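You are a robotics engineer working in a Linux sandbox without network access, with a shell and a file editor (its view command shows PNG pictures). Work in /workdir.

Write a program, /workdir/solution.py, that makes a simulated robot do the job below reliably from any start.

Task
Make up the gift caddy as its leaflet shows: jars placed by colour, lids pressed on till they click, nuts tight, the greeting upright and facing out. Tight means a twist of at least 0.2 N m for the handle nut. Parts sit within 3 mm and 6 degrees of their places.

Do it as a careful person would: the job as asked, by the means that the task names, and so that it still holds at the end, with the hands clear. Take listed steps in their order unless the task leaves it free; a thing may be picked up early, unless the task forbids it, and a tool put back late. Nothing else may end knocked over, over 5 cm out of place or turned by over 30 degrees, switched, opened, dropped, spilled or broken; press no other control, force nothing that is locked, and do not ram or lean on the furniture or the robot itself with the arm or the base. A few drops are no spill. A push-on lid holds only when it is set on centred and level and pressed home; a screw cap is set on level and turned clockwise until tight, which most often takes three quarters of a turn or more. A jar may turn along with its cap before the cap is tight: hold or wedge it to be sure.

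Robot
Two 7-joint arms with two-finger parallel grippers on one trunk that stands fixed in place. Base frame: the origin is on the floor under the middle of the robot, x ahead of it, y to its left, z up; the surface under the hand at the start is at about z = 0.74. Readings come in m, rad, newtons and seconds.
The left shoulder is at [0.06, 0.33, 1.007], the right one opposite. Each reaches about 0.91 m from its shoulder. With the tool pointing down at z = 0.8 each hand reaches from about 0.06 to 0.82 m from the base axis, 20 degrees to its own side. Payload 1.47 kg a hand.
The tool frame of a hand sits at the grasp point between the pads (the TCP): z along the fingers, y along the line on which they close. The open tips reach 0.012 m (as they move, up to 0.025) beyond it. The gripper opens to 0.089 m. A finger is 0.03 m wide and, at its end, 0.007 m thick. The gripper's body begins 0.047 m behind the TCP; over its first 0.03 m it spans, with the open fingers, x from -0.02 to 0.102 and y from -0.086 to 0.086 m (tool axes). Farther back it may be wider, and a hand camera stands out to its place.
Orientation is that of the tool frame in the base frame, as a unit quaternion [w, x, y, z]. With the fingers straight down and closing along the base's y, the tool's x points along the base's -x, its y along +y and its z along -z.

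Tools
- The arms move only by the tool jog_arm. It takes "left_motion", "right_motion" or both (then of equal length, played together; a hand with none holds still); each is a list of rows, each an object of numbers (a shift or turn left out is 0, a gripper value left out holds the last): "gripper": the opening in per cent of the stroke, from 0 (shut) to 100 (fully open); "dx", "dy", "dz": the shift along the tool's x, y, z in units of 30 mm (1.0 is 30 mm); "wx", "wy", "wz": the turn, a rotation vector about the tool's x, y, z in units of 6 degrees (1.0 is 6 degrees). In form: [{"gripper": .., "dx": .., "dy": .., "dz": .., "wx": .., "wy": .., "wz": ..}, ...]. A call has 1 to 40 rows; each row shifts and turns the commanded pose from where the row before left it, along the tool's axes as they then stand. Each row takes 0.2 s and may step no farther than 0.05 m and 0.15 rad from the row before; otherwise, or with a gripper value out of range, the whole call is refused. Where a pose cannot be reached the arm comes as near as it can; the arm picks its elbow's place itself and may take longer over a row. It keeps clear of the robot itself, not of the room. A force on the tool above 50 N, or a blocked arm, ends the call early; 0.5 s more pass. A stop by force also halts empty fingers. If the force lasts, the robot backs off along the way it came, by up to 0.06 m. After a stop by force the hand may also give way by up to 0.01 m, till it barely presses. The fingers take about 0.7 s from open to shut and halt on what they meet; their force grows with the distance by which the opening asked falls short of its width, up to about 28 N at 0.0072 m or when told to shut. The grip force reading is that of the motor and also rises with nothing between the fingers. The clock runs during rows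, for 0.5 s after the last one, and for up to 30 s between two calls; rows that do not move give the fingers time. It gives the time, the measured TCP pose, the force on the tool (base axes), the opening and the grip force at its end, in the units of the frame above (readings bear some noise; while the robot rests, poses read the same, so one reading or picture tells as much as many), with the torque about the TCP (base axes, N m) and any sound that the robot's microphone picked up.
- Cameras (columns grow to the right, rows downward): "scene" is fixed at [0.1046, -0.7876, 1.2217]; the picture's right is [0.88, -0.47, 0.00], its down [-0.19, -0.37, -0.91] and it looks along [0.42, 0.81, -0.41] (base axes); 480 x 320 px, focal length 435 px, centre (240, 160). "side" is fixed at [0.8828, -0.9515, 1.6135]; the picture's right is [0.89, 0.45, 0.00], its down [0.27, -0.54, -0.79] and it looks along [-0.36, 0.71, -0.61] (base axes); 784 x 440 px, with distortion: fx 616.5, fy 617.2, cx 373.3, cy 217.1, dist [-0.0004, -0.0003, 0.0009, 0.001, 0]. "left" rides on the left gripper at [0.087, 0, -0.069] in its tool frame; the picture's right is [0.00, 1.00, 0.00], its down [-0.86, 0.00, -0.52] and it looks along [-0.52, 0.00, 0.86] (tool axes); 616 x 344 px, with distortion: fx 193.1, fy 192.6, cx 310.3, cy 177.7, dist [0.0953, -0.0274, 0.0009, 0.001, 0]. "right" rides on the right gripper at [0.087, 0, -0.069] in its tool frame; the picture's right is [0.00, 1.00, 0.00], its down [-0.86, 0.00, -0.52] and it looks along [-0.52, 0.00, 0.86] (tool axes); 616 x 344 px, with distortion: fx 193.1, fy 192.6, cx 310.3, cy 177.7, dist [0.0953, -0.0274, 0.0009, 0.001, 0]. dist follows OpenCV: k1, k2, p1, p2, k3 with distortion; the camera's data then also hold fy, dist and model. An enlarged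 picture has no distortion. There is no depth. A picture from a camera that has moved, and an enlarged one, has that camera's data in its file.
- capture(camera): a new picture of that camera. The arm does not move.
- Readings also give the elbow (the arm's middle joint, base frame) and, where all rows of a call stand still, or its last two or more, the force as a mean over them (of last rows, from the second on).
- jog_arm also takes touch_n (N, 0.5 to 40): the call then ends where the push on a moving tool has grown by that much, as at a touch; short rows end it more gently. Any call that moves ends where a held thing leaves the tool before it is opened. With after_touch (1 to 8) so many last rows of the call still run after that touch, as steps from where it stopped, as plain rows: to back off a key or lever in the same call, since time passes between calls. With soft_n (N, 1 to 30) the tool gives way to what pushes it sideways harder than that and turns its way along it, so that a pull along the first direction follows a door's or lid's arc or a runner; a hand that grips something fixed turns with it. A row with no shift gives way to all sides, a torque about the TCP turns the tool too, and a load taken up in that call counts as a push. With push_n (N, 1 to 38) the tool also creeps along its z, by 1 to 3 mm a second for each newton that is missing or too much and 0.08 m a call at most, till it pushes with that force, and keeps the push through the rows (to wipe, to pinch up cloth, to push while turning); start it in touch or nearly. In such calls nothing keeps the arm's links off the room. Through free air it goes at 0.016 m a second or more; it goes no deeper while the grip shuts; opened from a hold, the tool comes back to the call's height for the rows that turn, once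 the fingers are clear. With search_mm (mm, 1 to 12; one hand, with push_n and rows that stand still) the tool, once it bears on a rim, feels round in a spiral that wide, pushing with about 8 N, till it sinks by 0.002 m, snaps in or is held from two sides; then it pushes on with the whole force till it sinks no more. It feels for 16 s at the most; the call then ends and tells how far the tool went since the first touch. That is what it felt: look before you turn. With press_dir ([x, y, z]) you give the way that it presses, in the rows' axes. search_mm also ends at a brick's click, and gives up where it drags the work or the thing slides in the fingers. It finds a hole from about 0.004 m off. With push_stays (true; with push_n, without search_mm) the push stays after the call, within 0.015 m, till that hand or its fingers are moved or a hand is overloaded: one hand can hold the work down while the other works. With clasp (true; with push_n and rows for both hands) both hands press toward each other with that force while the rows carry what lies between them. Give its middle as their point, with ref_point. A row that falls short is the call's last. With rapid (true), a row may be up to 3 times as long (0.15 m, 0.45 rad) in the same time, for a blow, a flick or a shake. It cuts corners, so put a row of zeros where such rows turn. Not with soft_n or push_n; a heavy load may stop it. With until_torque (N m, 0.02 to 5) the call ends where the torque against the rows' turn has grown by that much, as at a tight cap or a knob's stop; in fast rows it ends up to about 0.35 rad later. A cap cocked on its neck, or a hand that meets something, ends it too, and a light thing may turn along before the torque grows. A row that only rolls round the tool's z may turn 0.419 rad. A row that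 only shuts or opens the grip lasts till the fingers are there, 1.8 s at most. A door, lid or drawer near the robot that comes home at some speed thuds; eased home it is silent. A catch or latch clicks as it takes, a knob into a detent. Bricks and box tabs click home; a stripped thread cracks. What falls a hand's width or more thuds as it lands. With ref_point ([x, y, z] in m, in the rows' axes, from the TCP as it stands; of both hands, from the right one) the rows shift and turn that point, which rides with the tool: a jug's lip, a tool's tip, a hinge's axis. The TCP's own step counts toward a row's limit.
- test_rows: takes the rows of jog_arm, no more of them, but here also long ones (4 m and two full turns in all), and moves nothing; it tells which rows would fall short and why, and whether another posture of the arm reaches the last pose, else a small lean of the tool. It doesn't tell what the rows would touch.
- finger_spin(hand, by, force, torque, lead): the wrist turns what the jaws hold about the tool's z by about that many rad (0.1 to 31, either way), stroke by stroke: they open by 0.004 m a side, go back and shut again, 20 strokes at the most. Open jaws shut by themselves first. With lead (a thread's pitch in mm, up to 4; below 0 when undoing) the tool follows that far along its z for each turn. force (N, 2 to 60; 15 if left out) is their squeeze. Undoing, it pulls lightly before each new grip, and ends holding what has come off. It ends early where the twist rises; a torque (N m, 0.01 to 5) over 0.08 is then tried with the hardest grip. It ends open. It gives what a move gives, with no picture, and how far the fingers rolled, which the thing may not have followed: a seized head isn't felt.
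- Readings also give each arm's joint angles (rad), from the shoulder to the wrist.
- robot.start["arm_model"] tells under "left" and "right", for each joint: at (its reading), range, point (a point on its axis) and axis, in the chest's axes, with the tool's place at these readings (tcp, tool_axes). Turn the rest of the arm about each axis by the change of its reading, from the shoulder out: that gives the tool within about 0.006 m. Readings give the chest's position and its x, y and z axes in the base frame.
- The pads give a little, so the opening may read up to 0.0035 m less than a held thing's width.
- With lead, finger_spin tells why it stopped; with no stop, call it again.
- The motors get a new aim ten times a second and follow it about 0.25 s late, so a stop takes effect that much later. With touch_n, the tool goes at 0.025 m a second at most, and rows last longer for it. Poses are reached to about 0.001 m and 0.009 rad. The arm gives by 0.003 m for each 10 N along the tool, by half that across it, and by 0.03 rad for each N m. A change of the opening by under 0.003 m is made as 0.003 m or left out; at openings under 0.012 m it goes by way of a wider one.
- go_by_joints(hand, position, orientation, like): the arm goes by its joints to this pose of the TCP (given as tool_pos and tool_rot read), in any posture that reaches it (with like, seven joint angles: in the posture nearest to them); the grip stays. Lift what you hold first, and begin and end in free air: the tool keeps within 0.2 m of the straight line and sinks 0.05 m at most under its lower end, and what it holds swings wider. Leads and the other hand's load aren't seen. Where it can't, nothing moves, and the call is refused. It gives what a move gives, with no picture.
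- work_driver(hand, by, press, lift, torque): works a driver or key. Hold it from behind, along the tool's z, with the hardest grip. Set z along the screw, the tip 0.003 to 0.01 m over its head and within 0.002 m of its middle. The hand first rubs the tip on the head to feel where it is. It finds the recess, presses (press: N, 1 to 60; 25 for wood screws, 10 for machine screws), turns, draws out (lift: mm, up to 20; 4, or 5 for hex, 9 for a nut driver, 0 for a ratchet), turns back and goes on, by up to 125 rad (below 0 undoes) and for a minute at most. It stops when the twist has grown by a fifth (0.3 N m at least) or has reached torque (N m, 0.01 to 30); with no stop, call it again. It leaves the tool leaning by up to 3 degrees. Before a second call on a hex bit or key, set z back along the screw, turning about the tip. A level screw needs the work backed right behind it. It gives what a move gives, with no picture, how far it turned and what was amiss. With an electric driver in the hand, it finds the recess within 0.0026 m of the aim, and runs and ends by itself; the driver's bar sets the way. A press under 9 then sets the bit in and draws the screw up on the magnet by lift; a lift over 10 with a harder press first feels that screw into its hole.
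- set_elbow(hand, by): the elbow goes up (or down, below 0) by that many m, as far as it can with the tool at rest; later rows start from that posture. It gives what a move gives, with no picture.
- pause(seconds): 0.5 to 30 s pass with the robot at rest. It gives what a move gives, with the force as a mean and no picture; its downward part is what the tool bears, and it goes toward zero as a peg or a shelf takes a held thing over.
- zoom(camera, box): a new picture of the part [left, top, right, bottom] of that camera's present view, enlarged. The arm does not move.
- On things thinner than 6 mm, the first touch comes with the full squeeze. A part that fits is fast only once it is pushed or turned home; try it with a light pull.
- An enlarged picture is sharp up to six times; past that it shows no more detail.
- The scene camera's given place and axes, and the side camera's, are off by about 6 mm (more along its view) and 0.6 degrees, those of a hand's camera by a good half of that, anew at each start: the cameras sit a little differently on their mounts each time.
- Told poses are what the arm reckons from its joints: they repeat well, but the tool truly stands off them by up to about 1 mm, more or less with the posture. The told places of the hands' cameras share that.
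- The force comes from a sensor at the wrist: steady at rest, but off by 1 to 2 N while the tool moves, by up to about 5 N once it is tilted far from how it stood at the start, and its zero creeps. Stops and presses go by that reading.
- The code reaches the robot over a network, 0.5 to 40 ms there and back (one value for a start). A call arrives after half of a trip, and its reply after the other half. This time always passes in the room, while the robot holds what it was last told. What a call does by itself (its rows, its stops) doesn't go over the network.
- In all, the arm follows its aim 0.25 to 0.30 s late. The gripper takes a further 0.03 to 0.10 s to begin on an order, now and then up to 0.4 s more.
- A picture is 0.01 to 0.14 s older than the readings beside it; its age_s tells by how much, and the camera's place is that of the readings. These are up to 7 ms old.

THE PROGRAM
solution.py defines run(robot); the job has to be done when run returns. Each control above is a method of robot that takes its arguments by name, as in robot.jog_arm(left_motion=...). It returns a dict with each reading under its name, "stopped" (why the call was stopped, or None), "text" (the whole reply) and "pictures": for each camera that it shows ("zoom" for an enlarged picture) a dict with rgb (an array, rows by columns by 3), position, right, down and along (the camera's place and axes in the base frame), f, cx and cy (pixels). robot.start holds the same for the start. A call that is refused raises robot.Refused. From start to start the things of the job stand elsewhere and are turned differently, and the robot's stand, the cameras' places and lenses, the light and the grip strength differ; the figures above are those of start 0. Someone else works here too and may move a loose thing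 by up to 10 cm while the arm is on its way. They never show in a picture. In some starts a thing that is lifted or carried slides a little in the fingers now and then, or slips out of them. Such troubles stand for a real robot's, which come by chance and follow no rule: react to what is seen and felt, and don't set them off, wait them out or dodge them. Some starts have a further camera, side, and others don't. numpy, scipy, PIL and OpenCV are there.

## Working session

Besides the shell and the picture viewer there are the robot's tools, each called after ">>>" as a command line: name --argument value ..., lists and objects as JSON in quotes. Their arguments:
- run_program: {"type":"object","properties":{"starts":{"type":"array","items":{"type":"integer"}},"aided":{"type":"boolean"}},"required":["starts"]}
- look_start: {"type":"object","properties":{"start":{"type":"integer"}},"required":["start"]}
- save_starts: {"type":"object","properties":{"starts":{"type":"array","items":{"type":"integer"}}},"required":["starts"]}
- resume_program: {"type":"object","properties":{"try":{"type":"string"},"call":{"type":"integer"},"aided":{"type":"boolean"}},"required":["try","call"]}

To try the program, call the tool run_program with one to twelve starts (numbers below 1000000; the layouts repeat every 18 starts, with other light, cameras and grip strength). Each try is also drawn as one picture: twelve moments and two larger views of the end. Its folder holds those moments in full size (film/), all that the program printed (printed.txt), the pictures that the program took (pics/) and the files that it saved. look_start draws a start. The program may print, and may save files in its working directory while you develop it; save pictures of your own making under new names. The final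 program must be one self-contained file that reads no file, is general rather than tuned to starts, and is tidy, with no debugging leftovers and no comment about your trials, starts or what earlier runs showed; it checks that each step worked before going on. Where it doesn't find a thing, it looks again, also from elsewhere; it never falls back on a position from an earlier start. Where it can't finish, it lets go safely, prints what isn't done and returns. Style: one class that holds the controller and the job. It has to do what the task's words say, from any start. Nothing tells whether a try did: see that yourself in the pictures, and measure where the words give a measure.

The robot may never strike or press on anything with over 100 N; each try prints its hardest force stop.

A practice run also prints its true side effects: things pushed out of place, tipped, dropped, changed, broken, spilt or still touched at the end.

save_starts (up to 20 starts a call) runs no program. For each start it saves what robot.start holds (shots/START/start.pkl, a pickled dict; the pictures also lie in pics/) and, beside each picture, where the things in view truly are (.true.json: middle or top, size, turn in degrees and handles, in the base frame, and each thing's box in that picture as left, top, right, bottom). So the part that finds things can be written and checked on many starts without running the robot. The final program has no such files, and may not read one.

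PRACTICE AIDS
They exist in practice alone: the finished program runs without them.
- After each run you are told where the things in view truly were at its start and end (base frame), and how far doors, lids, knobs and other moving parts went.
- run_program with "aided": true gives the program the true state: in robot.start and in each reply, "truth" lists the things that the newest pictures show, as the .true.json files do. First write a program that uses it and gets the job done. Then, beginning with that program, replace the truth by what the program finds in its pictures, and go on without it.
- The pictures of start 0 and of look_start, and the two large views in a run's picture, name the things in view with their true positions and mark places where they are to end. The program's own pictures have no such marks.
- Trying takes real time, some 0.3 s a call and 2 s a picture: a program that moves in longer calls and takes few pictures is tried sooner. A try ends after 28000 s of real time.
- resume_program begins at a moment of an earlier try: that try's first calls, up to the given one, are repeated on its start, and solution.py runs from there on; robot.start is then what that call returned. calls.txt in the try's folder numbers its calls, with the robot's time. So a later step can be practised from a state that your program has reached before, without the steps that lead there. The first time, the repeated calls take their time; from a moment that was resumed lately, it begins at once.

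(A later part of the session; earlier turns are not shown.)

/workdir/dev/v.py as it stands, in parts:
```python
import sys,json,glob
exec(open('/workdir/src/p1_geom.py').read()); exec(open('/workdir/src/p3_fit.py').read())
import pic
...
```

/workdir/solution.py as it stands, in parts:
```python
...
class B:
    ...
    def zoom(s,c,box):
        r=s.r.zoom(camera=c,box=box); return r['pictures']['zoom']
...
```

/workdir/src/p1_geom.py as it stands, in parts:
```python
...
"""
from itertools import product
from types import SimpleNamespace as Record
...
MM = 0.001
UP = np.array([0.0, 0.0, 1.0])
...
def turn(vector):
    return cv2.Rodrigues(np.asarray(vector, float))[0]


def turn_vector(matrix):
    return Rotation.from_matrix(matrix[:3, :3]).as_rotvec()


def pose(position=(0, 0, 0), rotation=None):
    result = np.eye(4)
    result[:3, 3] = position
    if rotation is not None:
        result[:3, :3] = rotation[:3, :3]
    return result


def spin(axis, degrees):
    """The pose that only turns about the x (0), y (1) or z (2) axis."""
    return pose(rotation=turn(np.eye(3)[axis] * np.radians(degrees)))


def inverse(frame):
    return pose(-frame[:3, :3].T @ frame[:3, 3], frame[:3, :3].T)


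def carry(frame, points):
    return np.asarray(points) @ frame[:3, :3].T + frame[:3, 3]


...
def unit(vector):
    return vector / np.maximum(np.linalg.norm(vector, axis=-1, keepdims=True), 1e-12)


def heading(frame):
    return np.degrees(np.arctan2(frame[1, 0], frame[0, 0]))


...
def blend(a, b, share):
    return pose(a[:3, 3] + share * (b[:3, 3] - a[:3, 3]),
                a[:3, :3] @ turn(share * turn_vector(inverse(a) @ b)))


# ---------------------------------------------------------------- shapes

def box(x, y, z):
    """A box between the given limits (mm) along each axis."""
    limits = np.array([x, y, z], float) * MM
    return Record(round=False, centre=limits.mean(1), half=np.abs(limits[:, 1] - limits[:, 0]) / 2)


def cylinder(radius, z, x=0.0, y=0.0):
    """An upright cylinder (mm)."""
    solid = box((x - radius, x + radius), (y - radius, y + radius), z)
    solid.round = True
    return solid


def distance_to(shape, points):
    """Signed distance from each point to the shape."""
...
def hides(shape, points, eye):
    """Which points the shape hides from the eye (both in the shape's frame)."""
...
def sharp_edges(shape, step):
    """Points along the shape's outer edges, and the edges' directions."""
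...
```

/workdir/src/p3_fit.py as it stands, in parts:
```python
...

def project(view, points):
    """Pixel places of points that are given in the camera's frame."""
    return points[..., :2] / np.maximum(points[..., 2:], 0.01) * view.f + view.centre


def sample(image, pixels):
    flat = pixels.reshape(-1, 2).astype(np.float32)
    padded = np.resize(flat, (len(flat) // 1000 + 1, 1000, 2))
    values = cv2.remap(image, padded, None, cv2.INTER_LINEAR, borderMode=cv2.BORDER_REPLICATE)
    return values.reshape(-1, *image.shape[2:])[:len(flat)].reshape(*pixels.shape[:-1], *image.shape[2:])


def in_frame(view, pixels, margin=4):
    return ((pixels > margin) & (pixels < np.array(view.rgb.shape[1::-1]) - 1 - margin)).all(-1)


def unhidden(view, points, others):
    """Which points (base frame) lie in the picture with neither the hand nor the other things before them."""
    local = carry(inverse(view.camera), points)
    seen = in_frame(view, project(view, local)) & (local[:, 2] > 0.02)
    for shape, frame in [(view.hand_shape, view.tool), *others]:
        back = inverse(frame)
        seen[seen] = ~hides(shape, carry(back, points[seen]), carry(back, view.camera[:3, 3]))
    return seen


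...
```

>>> run_program --starts '[0]' --aided true

```text
start 0: the program ran to its end; ended at 37 s after 38 calls; force stops 0; side effects: none; picture: runs/008_start0/film.png
truly, at the start (base frame, m): gift caddy middle [0.52, 0.02, 0.825], turned -90.0 degrees; long divider middle [0.62, -0.24, 0.77], turned -90.0 degrees; short divider middle [0.555, -0.22, 0.77], turned -90.0 degrees; short divider middle [0.49, -0.22, 0.77], turned -90.0 degrees; plain roll jar middle [0.538, 0.269, 0.782], turned -90.0 degrees; plain roll jar middle [0.733, 0.359, 0.765], turned -95.0 degrees; seaweed roll jar middle [0.623, 0.183, 0.782], turned -90.0 degrees; seaweed roll jar middle [0.538, 0.355, 0.782], turned -90.0 degrees; chilli roll jar middle [0.542, 0.195, 0.782], turned 23.0 degrees; chilli roll jar middle [0.64, 0.278, 0.782], turned -62.0 degrees; carrying bar middle [0.375, 0.02, 0.758], turned -90.0 degrees; greeting plaque middle [0.415, -0.18, 0.774], turned -90.0 degrees; handle nut middle [0.345, -0.208, 0.759], turned 56.0 degrees; handle nut middle [0.338, -0.298, 0.759], turned -81.0 degrees; jar lid middle [0.368, 0.269, 0.759], turned -90.0 degrees; jar lid middle [0.453, 0.355, 0.759], turned -90.0 degrees
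truly, at the end (base frame, m): gift caddy middle [0.52, 0.02, 0.825], turned -90.0 degrees; long divider middle [0.62, -0.24, 0.77], turned -90.0 degrees; short divider middle [0.555, -0.22, 0.77], turned -90.0 degrees; short divider middle [0.49, -0.22, 0.77], turned -90.0 degrees; plain roll jar middle [0.538, 0.269, 0.782], turned -90.0 degrees; plain roll jar middle [0.733, 0.359, 0.765], turned -95.0 degrees; seaweed roll jar middle [0.623, 0.183, 0.782], turned -90.0 degrees; seaweed roll jar middle [0.538, 0.355, 0.782], turned -90.0 degrees; chilli roll jar middle [0.542, 0.195, 0.782], turned 23.0 degrees; chilli roll jar middle [0.64, 0.278, 0.782], turned -62.0 degrees; carrying bar middle [0.375, 0.02, 0.758], turned -90.0 degrees; greeting plaque middle [0.415, -0.18, 0.774], turned -90.0 degrees; handle nut middle [0.345, -0.208, 0.759], turned 56.0 degrees; handle nut middle [0.338, -0.298, 0.759], turned -81.0 degrees; jar lid middle [0.368, 0.269, 0.759], turned -90.0 degrees; jar lid middle [0.453, 0.355, 0.759], turned -90.0 degrees
go [ 0.  -0.1  0. ] [-0. -2.  0.] [0.599, 0.295, -0.007, 1.714]
z3 [-0.3 -0.3 -0.1] [-2. -2.  0.] [0.599, 0.297, -0.005, 1.721]
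z3 [-0.2 -0.2  0.3] [-0. -2.  0.] [0.599, 0.293, -0.005, 1.716]
z3 [-0.1 -0.1  0.2] [-0. -2.  0.] [0.599, 0.297, -0.005, 1.719]
z3 [ 0.3 -0.2  0.4] [-0. -2.  0.] [0.599, 0.295, -0.005, 1.714]
z3 [0.1 0.2 0. ] [-2. -2.  0.] [0.599, 0.298, -0.005, 1.719]
z3 [0.2 0.1 0.2] [-0. -2.  0.] [0.599, 0.295, -0.005, 1.714]
x3 [0.2 0.4 0.5] [-2. -2.  0.] [0.595, 0.304, -0.007, 1.702]
x3 [-0.5  0.2  0.1] [-2. -2.  0.] [0.599, 0.295, -0.005, 1.716]
x3 [ 0.3 -0.2  0. ] [-2. -2.  0.] [0.595, 0.304, -0.005, 1.703]
x3 [-0.6  0.   0.1] [-2. -2.  0.] [0.599, 0.295, -0.003, 1.716]
x3 [-0.2 -0.2  0.1] [-2. -2.  0.] [0.595, 0.302, -0.005, 1.703]
x3 [-0.4  0.2 -0.2] [-2. -2.  0.] [0.599, 0.293, -0.003, 1.716]
z3w [ 0.   0.2 -0.2] [-0. -2.  3.] [0.6, 0.297, -0.007, 1.721]
z3w [-0.3  0.   0.3] [-0. -4. -2.] [0.597, 0.293, -0.003, 1.716]
z3w [-0.5  0.5 -0.6] [-0. -2.  1.] [0.6, 0.297, -0.005, 1.721]
z3w [-0.2  0.1 -0.1] [-0. -2. -4.] [0.597, 0.295, -0.003, 1.716]
z3w [-0.2  0.4 -0.3] [-2. -2.  3.] [0.599, 0.298, -0.005, 1.721]
z3w [-0.5  0.1 -0.2] [-2. -2. -4.] [0.597, 0.295, -0.003, 1.714]
z8t [-0.2  0.3 -0.3] [-2. -2. -4.] [0.597, 0.302, -0.003, 1.728]
z8t [-0.2  0.5 -0.5] [-2. -2. -4.] [0.597, 0.309, -0.002, 1.742]
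z8t [-0.3  0.2  0. ] [-2. -2. -4.] [0.597, 0.316, -0.002, 1.756]
z8t [0.1 0.4 0. ] [-2. -2. -4.] [0.595, 0.325, -0.002, 1.766]
z1.2 [0.1 0.4 0. ] [-2. -2. -4.] [0.595, 0.326, -0.002, 1.768]
z1.2 [0.  0.4 0.2] [-2. -2. -4.] [0.595, 0.326, -0.002, 1.77]
z1.2 [-0.2  0.5  0.2] [-2. -2. -4.] [0.595, 0.328, -0.002, 1.773]
z1.2 [-0.2  0.4  0.1] [-2. -2. -4.] [0.595, 0.328, -0.002, 1.775]
z1.2 [-0.2  0.3  0.3] [-2. -2. -4.] [0.595, 0.33, -0.002, 1.777]
z1.2 [-0.3  0.3  0.1] [-2. -2. -4.] [0.595, 0.332, -0.002, 1.778]
wig [ 0.1  0.4 -0.4] [-0. -4. -2.] [0.595, 0.332, 0.0, 1.778]
wig [-0.2  0.1  0.1] [-2. -2.  0.] [0.593, 0.332, 0.0, 1.778]
wig [-0.4 -0.1 -0.2] [-2. -2.  2.] [0.593, 0.33, 0.0, 1.78]
wig [-0.1 -0.3  0. ] [-2. -2.  2.] [0.593, 0.33, 0.002, 1.78]
rnd [-0.3  0.1  0.2] [-1. -4.  2.] [0.59, 0.34, 0.002, 1.775]
rnd [-0.  -0.4  0.6] [-1. -1.  0.] [0.581, 0.363, -0.003, 1.724]
rnd [0.  0.4 0.2] [-1.  1.  4.] [0.595, 0.347, 0.003, 1.724]
rnd [0.1 0.3 0.5] [3. 2. 2.] [0.572, 0.332, 0.003, 1.745]
```

```bash
cd /workdir; head -12 runs/008_start0/printed.txt
```

```text
go [ 0.  -0.1  0. ] [-0. -2.  0.] [0.599, 0.295, -0.007, 1.714]
z3 [-0.3 -0.3 -0.1] [-2. -2.  0.] [0.599, 0.297, -0.005, 1.721]
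z3 [-0.2 -0.2  0.3] [-0. -2.  0.] [0.599, 0.293, -0.005, 1.716]
z3 [-0.1 -0.1  0.2] [-0. -2.  0.] [0.599, 0.297, -0.005, 1.719]
z3 [ 0.3 -0.2  0.4] [-0. -2.  0.] [0.599, 0.295, -0.005, 1.714]
z3 [0.1 0.2 0. ] [-2. -2.  0.] [0.599, 0.298, -0.005, 1.719]
z3 [0.2 0.1 0.2] [-0. -2.  0.] [0.599, 0.295, -0.005, 1.714]
x3 [0.2 0.4 0.5] [-2. -2.  0.] [0.595, 0.304, -0.007, 1.702]
x3 [-0.5  0.2  0.1] [-2. -2.  0.] [0.599, 0.295, -0.005, 1.716]
x3 [ 0.3 -0.2  0. ] [-2. -2.  0.] [0.595, 0.304, -0.005, 1.703]
x3 [-0.6  0.   0.1] [-2. -2.  0.] [0.599, 0.295, -0.003, 1.716]
x3 [-0.2 -0.2  0.1] [-2. -2.  0.] [0.595, 0.302, -0.005, 1.703]
```

```bash
cd /workdir
cat > src/p2_parts.py <<'E'
def model(shape, drawn=None, step=3.0):
    """What is known of a kind of thing: its bulk, and the shape whose edges show in pictures."""
    drawn = shape if drawn is None else drawn
    low = np.min([solid.centre - solid.half for solid in shape], 0)
    high = np.max([solid.centre + solid.half for solid in shape], 0)
    return Record(shape=shape, drawn=drawn, step=step * MM, edges=sharp_edges(drawn, step * MM),
                  hull=sharp_edges(shape, max(step, 5.0) * MM)[0], middle=(low + high) / 2, half=(high - low) / 2,
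                  corners=np.array(list(product(*zip(low, high)))))


def gap(mover, frame, obstacles, enough=0.03):
    """The least distance from a model at this pose to the obstacles (model, pose), up to `enough`."""
    least = enough
    for other, place in obstacles:
        there = inverse(place) @ frame
        for points, solid, change in ((mover.hull, other, there), (other.hull, mover, inverse(there))):
            points = carry(change, points)
            points = points[(np.abs(points - solid.middle) < solid.half + max(least, 0)).all(1)]
            if len(points):
                least = min(least, distance_to(solid.shape, points).min())
    return least


# The caddy's frame: origin under the middle of the tray, x from the plaque's side to the back, z up.
FLOOR, POST_TOP, STUD_TOP, STUD_Y, RIB_Y = 6.0, 124.5, 146.0, 108.0, 34.0


def caddy_shape():
    shape = [box((-73, 73), (-112, 112), (0, FLOOR)), box((-81, -73), (-40, 40), (6.7, 9.7))]
    for s in (-1, 1):
        shape += [box((s * 67.1, s * 72.9), (-112, 112), (0, 36)), box((-67.1, 67.1), (s * 100.1, s * 112), (0, 36)),
                  box((-15.8, 15.8), (s * 103.8, s * 111.9), (36, POST_TOP)),
                  cylinder(2.7, (POST_TOP, STUD_TOP), y=s * STUD_Y),
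                  box((-81, -78.1), (s * 30.3, s * 40), (9.7, 36.4)), box((-78.1, -72.9), (s * 35.6, s * 40), (9.7, 36.4))]
        for t in (-1, 1):
            shape.append(box((t * 2.75, t * 6.15), (s * 95.3, s * 100.1), (FLOOR, 32.4)))
            shape += [box((s * 62.3, s * 67.1), (y + t * 2.75, y + t * 6.15), (FLOOR, 32.4)) for y in (-RIB_Y, RIB_Y)]
    return shape


def plate_shape(length, height, notches=(), notch_z=(0, 0)):
    """An upright plate, 4 mm thick along x."""
    rest = (0, notch_z[0]) if notch_z[0] else (notch_z[1], height)
    limits = [-length / 2, *(y + side for y in notches for side in (-2.5, 2.5)), length / 2]
    return [box((-2, 2), limits[i:i + 2], rest if i % 2 else (0, height)) for i in range(len(limits) - 1)]


def rack_shape(spacing):
    return [box((s * 2.6, s * 10.6), (t * spacing - 6, t * spacing + 6), (0, 8)) for s in (-1, 1) for t in (-1, 1)]


def tip_reach(width):
    """How far the finger tips reach beyond the TCP at this opening; they swing on links of 55 mm."""
    return np.sqrt(0.055 ** 2 - (width / 2 - 0.0089) ** 2) - 0.030


@lru_cache(maxsize=None)
def hand_model(width_mm):
    tip, pad = tip_reach(width_mm * MM) / MM, width_mm / 2
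    shape = [box((-24, 32), (-53, 53), (-80, -46)), box((-38, 38), (-53, 53), (-150, -80)),
             cylinder(48, (-290, -150)), box((-59, -30), (-17, 17), (-121, -77)),
             box((74, 109), (-13, 13), (-100, -66)), box((37, 85), (-7, 7), (-126, -86))]
    for s in (-1, 1):
        shape += [box((-16, 16), (s * pad, s * (pad + 6.5)), (tip - 42, tip)),
                  box((-10, 10), (s * (pad + 6.5), s * (pad + 12.5)), (tip - 42, tip - 7)),
                  box((-16, 16), (s * pad, s * (pad + 17)), (-60, tip - 39)),
                  box((-9, 9), (s * (pad + 17), s * (pad + 32)), (-85, tip - 45)),
                  box((-9, 9), (s * (pad + 32), s * (54 + 0.38 * width_mm)), (-90, tip - 53))]
    return model(shape, step=6)


def hand_at(width):
    return hand_model(round(width / MM))


BOARD_TOP, TABLE_TOP = 0.752, 0.735
LABEL_Z = (17.0, 43.0)
MODELS = {
    "board": model([box((-170, 170), (-378, 378), (-5, 0))], step=8),
    "caddy": model(caddy_shape(), step=2.5),
    "short": model(plate_shape(132.6, 36, [0], (18, 36)), step=1.5),
    "long": model(plate_shape(198, 36, [-RIB_Y, RIB_Y], (0, 18.5)), step=1.5),
    "plaque": model(plate_shape(70, 44), step=1.5),
    "jar": model([cylinder(26, (0, 48)), cylinder(24.3, (48, 60))], [cylinder(26.1, LABEL_Z)], step=1.5),
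    "lid": model([cylinder(27, (0, 14))], step=1.5),
    "bar": model([box((-12, 12), (-121, 121), (0, 12))], step=1.5),
    "nut": model([cylinder(14, (0, 14))], step=1.0),
}

# The hand camera as it is told to sit in the tool's frame, and a tool that points straight down.
MOUNT = pose((0.087, 0, -0.069), np.array([[0, 1, 0], [-0.8558, 0, -0.5173], [-0.5173, 0, 0.8558]]).T)
MOUNT[:3, :3] = Rotation.from_matrix(MOUNT[:3, :3]).as_matrix()
DOWN = spin(1, 180)


# ---------------------------------------------------------------- the arms' joints

def arm_chain(told, chest):
    """The arm's joint axes and tool pose with all joints at zero, in the base frame."""
    points, axes = carry(chest, told["point"]), unit(np.array(told["axis"]) @ chest[:3, :3].T)
    tool = chest @ pose(told["tcp"], Rotation.from_matrix(np.array(told["tool_axes"]).T).as_matrix())
    for i, angle in enumerate(told["at"]):
        back = pose(points[i]) @ pose(rotation=turn(-angle * axes[i])) @ pose(-points[i])
        points[i + 1:], axes[i + 1:], tool = carry(back, points[i + 1:]), axes[i + 1:] @ back[:3, :3].T, back @ tool
    return Record(points=points, axes=axes, tool=tool, limits=np.array(told["range"]))


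def forward(chain, angles):
    """The tool's pose, and each joint's point and axis, at these joint angles."""
    rotation, shift, points, axes = np.eye(3), np.zeros(3), [], []
    for point, axis, angle in zip(chain.points, chain.axes, angles):
        points.append(rotation @ point + shift)
        axes.append(rotation @ axis)
        rotation = rotation @ turn(axis * angle)
        shift = points[-1] - rotation @ point
    return pose(shift, rotation) @ chain.tool, np.array(points), np.array(axes)


def joints_for(chain, goal):
    """Joint angles that reach the pose with the elbow up and some travel to spare, or None."""
    wrist = carry(goal, (0, 0, -0.247)) - chain.points[0]
    if not 0.2 < np.linalg.norm(wrist) < 0.725:
        return None
    sense = chain.axes[0][2]
    angles = np.array([sense * np.arctan2(wrist[1], wrist[0]), 0.2, 0, 1.6, 0, 1.3, 0])
    left_over = inverse(forward(chain, angles)[0]) @ goal
    angles[6] = sense * np.radians(heading(left_over))
    for _ in range(25):
        tool, points, axes = forward(chain, angles)
        miss = np.r_[goal[:3, 3] - tool[:3, 3], 0.3 * cv2.Rodrigues(goal[:3, :3] @ tool[:3, :3].T)[0].ravel()]
        if np.linalg.norm(miss) < 2e-4:
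            angles[6] = (angles[6] + np.pi) % (2 * np.pi) - np.pi
            spare = np.minimum(angles - chain.limits[:, 0], chain.limits[:, 1] - angles)
            sound = spare.min() > 0.25 and angles[3] > 0.68 and angles[5] > 0.25 and abs(angles[0]) < 1.5
            return angles if sound else None
        slopes = np.vstack([np.cross(axes, tool[:3, 3] - points).T, 0.3 * axes.T])
        slopes[:, 2] = 0
        change = slopes.T @ np.linalg.solve(slopes @ slopes.T + 1e-4 * np.eye(6), miss)
        angles = angles + change * min(1, 0.5 / np.abs(change).max())
    return None


E
sed -i 's/^from itertools import product/from functools import lru_cache\nfrom itertools import product/' src/p1_geom.py
cat > src/p5_control.py <<'E'
# ---------------------------------------------------------------- the controller and the job

class Trouble(Exception):
    """A step did not work out."""


class CaddyJob:
    def __init__(self, robot):
        self.robot = robot
        self.state = robot.start
        chest = pose(self.state["chest position"])
        self.chains = {hand: arm_chain(self.state["arm_model"][hand], chest) for hand in HANDS}
        self.aim = {hand: self.tool(hand) for hand in HANDS}
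        self.aim_exact = dict.fromkeys(HANDS, False)
        self.mount = {hand: MOUNT for hand in HANDS}
        self.held = dict.fromkeys(HANDS)
        self.fixtures = []
        self.things = []
        self.board = None
        self.caddy = None

    # ------------------------------------------------------------ readings

    def tool(self, hand):
        w, x, y, z = self.state[hand + "_tool_rot"]
        return pose(self.state[hand + "_tool_pos"], Rotation.from_quat([x, y, z, w]).as_matrix())

    def opening(self, hand):
        return self.state[hand + "_opening"]

    def joints(self, hand):
        return np.array(self.state[hand + "_joint angles"])

    def obstacles(self, *without):
        loose = [thing for thing in self.things
                 if thing not in without and thing not in self.held.values() and thing.frame is not None]
        return self.fixtures + [(thing.model, thing.frame) for thing in loose]

    # ------------------------------------------------------------ moving

    def jog(self, hand, poses, **options):
        """Lead the tool through the poses, one row each. Returns why it stopped, or None."""
        for first in range(0, len(poses), 40):
            rows = []
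            for goal in poses[first:first + 40]:
                step = inverse(self.aim[hand]) @ goal
                values = np.r_[step[:3, 3] / 0.03, turn_vector(step) / np.radians(6)]
                rows.append(dict(zip(("dx", "dy", "dz", "wx", "wy", "wz"), map(float, values))))
                self.aim[hand] = goal
            self.state = self.robot.jog_arm(**{hand + "_motion": rows}, **options)
            if self.state["stopped"] or {"push_n", "soft_n"} & set(options) or self.off_aim(hand) > 0.004:
                self.lose_aim(hand)
            if self.state["stopped"]:
                return self.state["stopped"]
        return None

    def off_aim(self, hand):
        return np.linalg.norm(self.tool(hand)[:3, 3] - self.aim[hand][:3, 3])

    def lose_aim(self, hand):
        self.aim[hand], self.aim_exact[hand] = self.tool(hand), False

    def line(self, hand, goal, step=0.025, **options):
        """Go straight to the pose."""
        return self.jog(hand, straight(self.aim[hand], goal, step), **options)

    def move(self, hand, goal, step=0.025):
        """Go straight to the pose through free air."""
        stopped = self.line(hand, goal, step)
        if stopped:
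            raise Trouble(stopped)

    def set_posture(self, hand, goal, angles):
        x, y, z, w = Rotation.from_matrix(goal[:3, :3]).as_quat()
        try:
            self.state = self.robot.go_by_joints(hand=hand, position=goal[:3, 3].tolist(),
                                                 orientation=[float(v) for v in (w, x, y, z)], like=angles.tolist())
        except self.robot.Refused:
            return
        self.aim[hand], self.aim_exact[hand] = goal, True
        if self.state["stopped"]:
            self.lose_aim(hand)
            raise Trouble(self.state["stopped"])

    def room_for(self, hand, frame, obstacles):
        """How far the hand, and what it holds, would be from the obstacles at this pose."""
        room = gap(hand_at(self.opening(hand)), frame, obstacles)
        thing = self.held[hand]
        return min(room, gap(thing.model, frame @ thing.in_hand, obstacles)) if thing else room

    def raised(self, hand, frame, height):
        """The pose that much higher, and as much nearer to the shoulder as the arm needs."""
        inward = unit((self.chains[hand].points[0] - frame[:3, 3]) * (1, 1, 0))
        for pull in (0, 0.03, 0.06, 0.1):
            above = pose(UP * height + inward * pull) @ frame
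            angles = joints_for(self.chains[hand], above)
            if angles is not None:
                return above, angles
        return None, None

    def route(self, hand, goal):
        """Poses that lead to the goal clear of everything: up, across by the joints, and down."""
        start, chain = self.aim[hand], self.chains[hand]
        other = OTHER[hand]
        obstacles = self.obstacles() + [(hand_at(self.opening(other)), self.tool(other))]
        needed = min(0.02, *(0.8 * self.room_for(hand, end, obstacles) - MM for end in (start, goal)))
        for level in (0.0, 0.9, 0.94, 0.98, 1.02, 1.06):
            (first, begin), (last, end) = (self.raised(hand, frame, max(level - frame[2, 3], 0)) for frame in (start, goal))
            if first is None and level <= start[2, 3]:
                first, begin = start, self.joints(hand)
            if first is None or last is None:
                continue
            fine = [forward(chain, begin + (end - begin) * share)[0] for share in np.linspace(0, 1, 25)]
            count = int(np.ceil(24 * max(stride(a, b, 0.04) for a, b in zip(fine, fine[1:])) + 0.01))
            errors = inverse(fine[0]) @ first, inverse(fine[-1]) @ last
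            across = [forward(chain, begin + (end - begin) * share)[0] @ blend(*errors, share)
                      for share in np.arange(1, count + 1) / count]
            path = straight(start, first, 0.03)[:-1] + [first] + across + straight(last, goal, 0.03)
            if all(self.room_for(hand, frame, obstacles) >= needed for frame in path):
                return [frame for before, frame in zip([start] + path, path) if stride(before, frame, 0.04) > 1e-4]
        raise Trouble("no free way for the " + hand + " hand")

    def travel(self, hand, goal):
        """Bring the hand to a pose in free air, with the other hand out of the way."""
        if goal is not PARKED[hand] and stride(self.tool(OTHER[hand]), PARKED[OTHER[hand]], 0.02) > 1:
            self.travel(OTHER[hand], PARKED[OTHER[hand]])
        angles = joints_for(self.chains[hand], goal)
        if angles is None:
            raise Trouble("out of the " + hand + " hand's reach")
        stopped = self.jog(hand, self.route(hand, goal))
        if stopped:
            raise Trouble(stopped)
        if not self.aim_exact[hand] or abs(self.joints(hand)[2]) > 0.3:
            self.set_posture(hand, goal, angles)
        if np.linalg.norm(self.tool(hand)[:3, 3] - goal[:3, 3]) > 0.005:
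            raise Trouble("the " + hand + " hand fell short")

    def set_grip(self, hand, width):
        percent = float(np.clip(100 * width / STROKE, 0, 100))
        self.state = self.robot.jog_arm(**{hand + "_motion": [{"gripper": percent}, {}]})
        if self.state["stopped"]:
            self.lose_aim(hand)

    # ------------------------------------------------------------ pictures

    def picture(self, hand, points=None, border=0.012):
        """A picture from the hand's camera, enlarged round the points (base frame) if some are given."""
        lens = self.robot.start["pictures"][hand]
        size = np.array(lens["rgb"].shape[1::-1], float)
        middle, half = size / 2, size / 2
        if points is not None:
            local = carry(inverse(self.tool(hand) @ self.mount[hand]), points)
            flat = np.clip(local[:, :2] / np.maximum(local[:, 2:], 0.02), -1.5, 1.5)
            square = (flat ** 2).sum(1, keepdims=True)
            pixels = flat * (1 + lens["dist"][0] * square + lens["dist"][1] * square ** 2) * lens["f"] + (lens["cx"], lens["cy"])
            low, high = np.clip([pixels.min(0), pixels.max(0)], 0, size)
            wanted = (high - low) / 2 + border * lens["f"] / max(np.median(local[:, 2]), 0.05)
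            half = size / 2 * np.clip((wanted / half).max(), 1 / 5, 1)
            middle = np.clip((low + high) / 2, half, size - half)
        region = [int(round(v)) for v in (*(middle - half), *(middle + half))]
        shot = self.robot.zoom(camera=hand, box=region)["pictures"]["zoom"]
        axes = Rotation.from_matrix(np.array([shot["right"], shot["down"], shot["along"]]).T).as_matrix()
        tool = pose(self.tool(hand)[:3, 3], axes @ MOUNT[:3, :3].T)
        return make_view(shot, tool, self.mount[hand], self.opening(hand))

    def viewpoints(self, hand, target, distance, yaws=range(0, 360, 30), slant=(0, 15, 30), pitches=(30, 15, 0)):
        """Poses from which the hand's camera faces the target, with their joint angles."""
        obstacles = self.obstacles()
        inward = unit((self.chains[hand].points[0] - target) * (1, 1, 0))
        for yaw in yaws:
            for angle, pitch in product(np.radians(slant), pitches):
                facing = spin(2, yaw) @ spin(1, pitch) @ DOWN
                sight = (facing @ MOUNT)[:3, :3] @ unit(np.array([0, -0.1, 1]))
                eye = target - distance * unit(sight - np.tan(angle) * inward)
                frame = pose(eye - facing[:3, :3] @ MOUNT[:3, 3], facing)
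                angles = joints_for(self.chains[hand], frame)
                if angles is not None and abs(angles[6]) < 2.4 and self.room_for(hand, frame, obstacles) > 0.025:
                    yield frame, angles
                    break

E
cat > src/p0_consts.py <<'E'
E
python3 - <<'E'
import re
p='/workdir/src/p1_geom.py'; s=open(p).read()
s=s.replace('''# ---------------------------------------------------------------- shapes
''','''def stride(a, b, step):
    """How many rows it takes from one pose to the other, at `step` metres or 0.12 rad a row."""
    change = inverse(a) @ b
    return max(np.linalg.norm(change[:3, 3]) / step, np.linalg.norm(turn_vector(change)) / 0.12)


def straight(a, b, step):
    count = max(1, int(np.ceil(stride(a, b, step))))
    return [blend(a, b, (i + 1) / count) for i in range(count)]


# ---------------------------------------------------------------- shapes
''')
open(p,'w').write(s)
p='/workdir/src/p2_parts.py'; s=open(p).read()
s=s.replace('''DOWN = spin(1, 180)
''','''DOWN = spin(1, 180)
STROKE = 0.0888
HANDS = ("left", "right")
OTHER = {"left": "right", "right": "left"}
PARKED = {"left": pose((0.40, 0.42, 1.04)) @ spin(2, 180) @ DOWN, "right": pose((0.38, -0.40, 1.04)) @ spin(2, 180) @ DOWN}
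''')
open(p,'w').write(s)
p='/workdir/src/p3_fit.py'; s=open(p).read()
s=s.replace('''def project(view, points):''','''def make_view(shot, tool, mount, opening):
    """An undistorted picture with its camera's pose and the pixels that the hand itself leaves free."""
    rgb = np.asarray(shot["rgb"])
    tone = cv2.GaussianBlur(np.sqrt(rgb.astype(np.float32) / 255 + 0.02), (0, 0), 0.7)
    grain = max(float(np.median(np.linalg.norm(np.diff(tone, axis=1), axis=2))), 0.002)
    view = Record(rgb=rgb, tone=tone, grain=grain, f=shot["f"], centre=np.array([shot["cx"], shot["cy"]]) - 0.5,
                  tool=tool, camera=tool @ mount, free=np.ones(rgb.shape[:2], np.uint8), masks={})
    signs = np.array(list(product((-1, 1), repeat=3)))
    hand = hand_at(opening).shape
    for solid in [hand[0], *hand[6:]]:
        corners = carry(inverse(mount), solid.centre + signs * (solid.half + 1.5 * MM))
        cv2.fillConvexPoly(view.free, cv2.convexHull(np.round(project(view, corners)).astype(np.int32)), 0)
    return view


def project(view, points):''')
s=s.replace('''def in_frame(view, pixels, margin=4):
    return ((pixels > margin) & (pixels < np.array(view.rgb.shape[1::-1]) - 1 - margin)).all(-1)
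''','''def shown(view, pixels, margin=4):
    """Which pixels lie in the picture and not on the hand."""
    inside = ((pixels > margin) & (pixels < np.array(view.rgb.shape[1::-1]) - 1 - margin)).all(-1)
    return inside & (sample(view.free, pixels) > 0)
''')
s=s.replace('''    seen = in_frame(view, project(view, local)) & (local[:, 2] > 0.02)
    for shape, frame in [(view.hand_shape, view.tool), *others]:
        back = inverse(frame)
        seen[seen] = ~hides(shape, carry(back, points[seen]), carry(back, view.camera[:3, 3]))''','''    seen = shown(view, project(view, local)) & (local[:, 2] > 0.02)
    for other, frame in others:
        back = inverse(frame)
        seen[seen] = ~hides(other.shape, carry(back, points[seen]), carry(back, view.camera[:3, 3]))''')
open(p,'w').write(s)
E
rm src/p0_consts.py
cat > dev/build.sh <<'E'
#!/bin/bash
# build.sh [devfile] : solution.py = src/p*.py (+ dev tail)
cd /workdir; cat src/p*.py > solution.py; for f in "$@"; do cat dev/$f >> solution.py; done; python3 -m py_compile solution.py && rm -rf __pycache__
E
chmod +x dev/build.sh
cat > dev/t_survey.py <<'E'
import pickle
def run(robot):
    j=CaddyJob(robot); out=[]
    tr=robot.start['truth']; tr=tr if isinstance(tr,list) else tr['things']
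    def shot(h,pts=None,tag=''):
        v=j.picture(h,pts); out.append(dict(tag=tag,hand=h,rgb=v.rgb,f=v.f,cx=v.centre[0]+.5,cy=v.centre[1]+.5,tool=v.tool,opening=j.opening(h)))
    for h in HANDS: j.set_posture(h,PARKED[h],joints_for(j.chains[h],PARKED[h]))
    O=np.array([t for t in tr if t['name']=='long divider'][0]['centre'])+[-.127,.26,0]; O[2]=.752
    C=np.array([t for t in tr if t['name']=='gift caddy'][0]['centre']); C[2]=.79
    j.fixtures=[(model([box((-200,200),(-380,380),(0,150))],step=30),pose(O))]
    for h,y in (('right',-.1),('left',.32)):
        F=spin(2,180)@spin(1,31)@DOWN
        j.travel(h,pose(np.array([.47,y,1.17])-F[:3,:3]@MOUNT[:3,3],F)); shot(h,tag='wide')
        for yy in ((-.27,-.05) if h=='right' else (.15,.38)):
            X=O+[0,yy,0]
            for frame,q in sorted(j.viewpoints(h,X,.36,yaws=(90,180,270,150,210)),key=lambda c:abs(c[1][6]))[:1]:
                j.travel(h,frame); shot(h,X+np.array([[-.22,-.2,0],[.25,.2,0],[-.22,.2,0],[.25,-.2,0]]),'tile')
        c=sorted(j.viewpoints(h,C,.29),key=lambda c:c[1][6])
        for i in np.linspace(0,len(c)-1,4).round().astype(int):
            j.travel(h,c[i][0]); shot(h,carry(pose(C-[0,0,.038]),MODELS['caddy'].corners[::2]*[1.3,1.1,1]),'calib')
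            assert abs(j.state[h+'_elbow'][1])<.44, j.state[h+'_elbow']
    pickle.dump(out,open('views.pkl','wb'))
E
dev/build.sh t_survey.py
```

```text
(no output)
```

>>> run_program --starts '[17]' --aided true

```text
start 17: the program ran to its end; ended at 67 s after 39 calls; force stops 0; side effects: none; picture: runs/009_start17/film.png
truly, at the start (base frame, m): gift caddy middle [0.648, 0.107, 0.825], turned 1.0 degrees; long divider middle [0.77, -0.14, 0.77], turned -90.0 degrees; short divider middle [0.705, -0.12, 0.77], turned -90.0 degrees; short divider middle [0.64, -0.12, 0.77], turned -90.0 degrees; plain roll jar middle [0.688, 0.369, 0.782], turned -90.0 degrees; plain roll jar middle [0.785, 0.475, 0.782], turned -60.0 degrees; seaweed roll jar middle [0.759, 0.298, 0.782], turned -8.0 degrees; seaweed roll jar middle [0.688, 0.455, 0.782], turned -90.0 degrees; chilli roll jar middle [0.688, 0.283, 0.782], turned -90.0 degrees; chilli roll jar middle [0.804, 0.383, 0.782], turned -104.0 degrees; carrying bar middle [0.47, 0.01, 0.756], turned 95.0 degrees; greeting plaque middle [0.565, -0.08, 0.774], turned -90.0 degrees; handle nut middle [0.506, -0.147, 0.759], turned -72.0 degrees; handle nut middle [0.507, -0.27, 0.75], turned 160.0 degrees; jar lid middle [0.518, 0.369, 0.759], turned -90.0 degrees; jar lid middle [0.575, 0.468, 0.759], turned 175.0 degrees
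truly, at the end (base frame, m): gift caddy middle [0.648, 0.107, 0.825], turned 1.0 degrees; long divider middle [0.77, -0.14, 0.77], turned -90.0 degrees; short divider middle [0.705, -0.12, 0.77], turned -90.0 degrees; short divider middle [0.64, -0.12, 0.77], turned -90.0 degrees; plain roll jar middle [0.688, 0.369, 0.782], turned -90.0 degrees; plain roll jar middle [0.785, 0.475, 0.782], turned -60.0 degrees; seaweed roll jar middle [0.759, 0.298, 0.782], turned -8.0 degrees; seaweed roll jar middle [0.688, 0.455, 0.782], turned -90.0 degrees; chilli roll jar middle [0.688, 0.283, 0.782], turned -90.0 degrees; chilli roll jar middle [0.804, 0.383, 0.782], turned -104.0 degrees; carrying bar middle [0.47, 0.01, 0.756], turned 95.0 degrees; greeting plaque middle [0.565, -0.08, 0.774], turned -90.0 degrees; handle nut middle [0.506, -0.147, 0.759], turned -72.0 degrees; handle nut middle [0.507, -0.27, 0.75], turned 160.0 degrees; jar lid middle [0.518, 0.369, 0.759], turned -90.0 degrees; jar lid middle [0.575, 0.468, 0.759], turned 175.0 degrees
```

```bash
cd /workdir; ls; ls src dev runs; wc -l src/*.py
```

```text
dev
pics
runs
shots
solution.py
src
start0
dev:
a.png
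b.png
base.py
build.sh
c.png
cad.py
cad2.py
cams006.pkl
dims.py
kin.py
m_left.png
m_scene.png
m_side.png
mont.py
parts.py
pic.py
t.py
t_survey.py
truth.py
v.py

runs:
002_start0
003_start0
004_start0
005_start0
006_start0
007_start0
008_start0
009_start17

src:
p1_geom.py
p2_parts.py
p3_fit.py
p5_control.py
  173 src/p1_geom.py
  146 src/p2_parts.py
  116 src/p3_fit.py
  180 src/p5_control.py
  615 total
```

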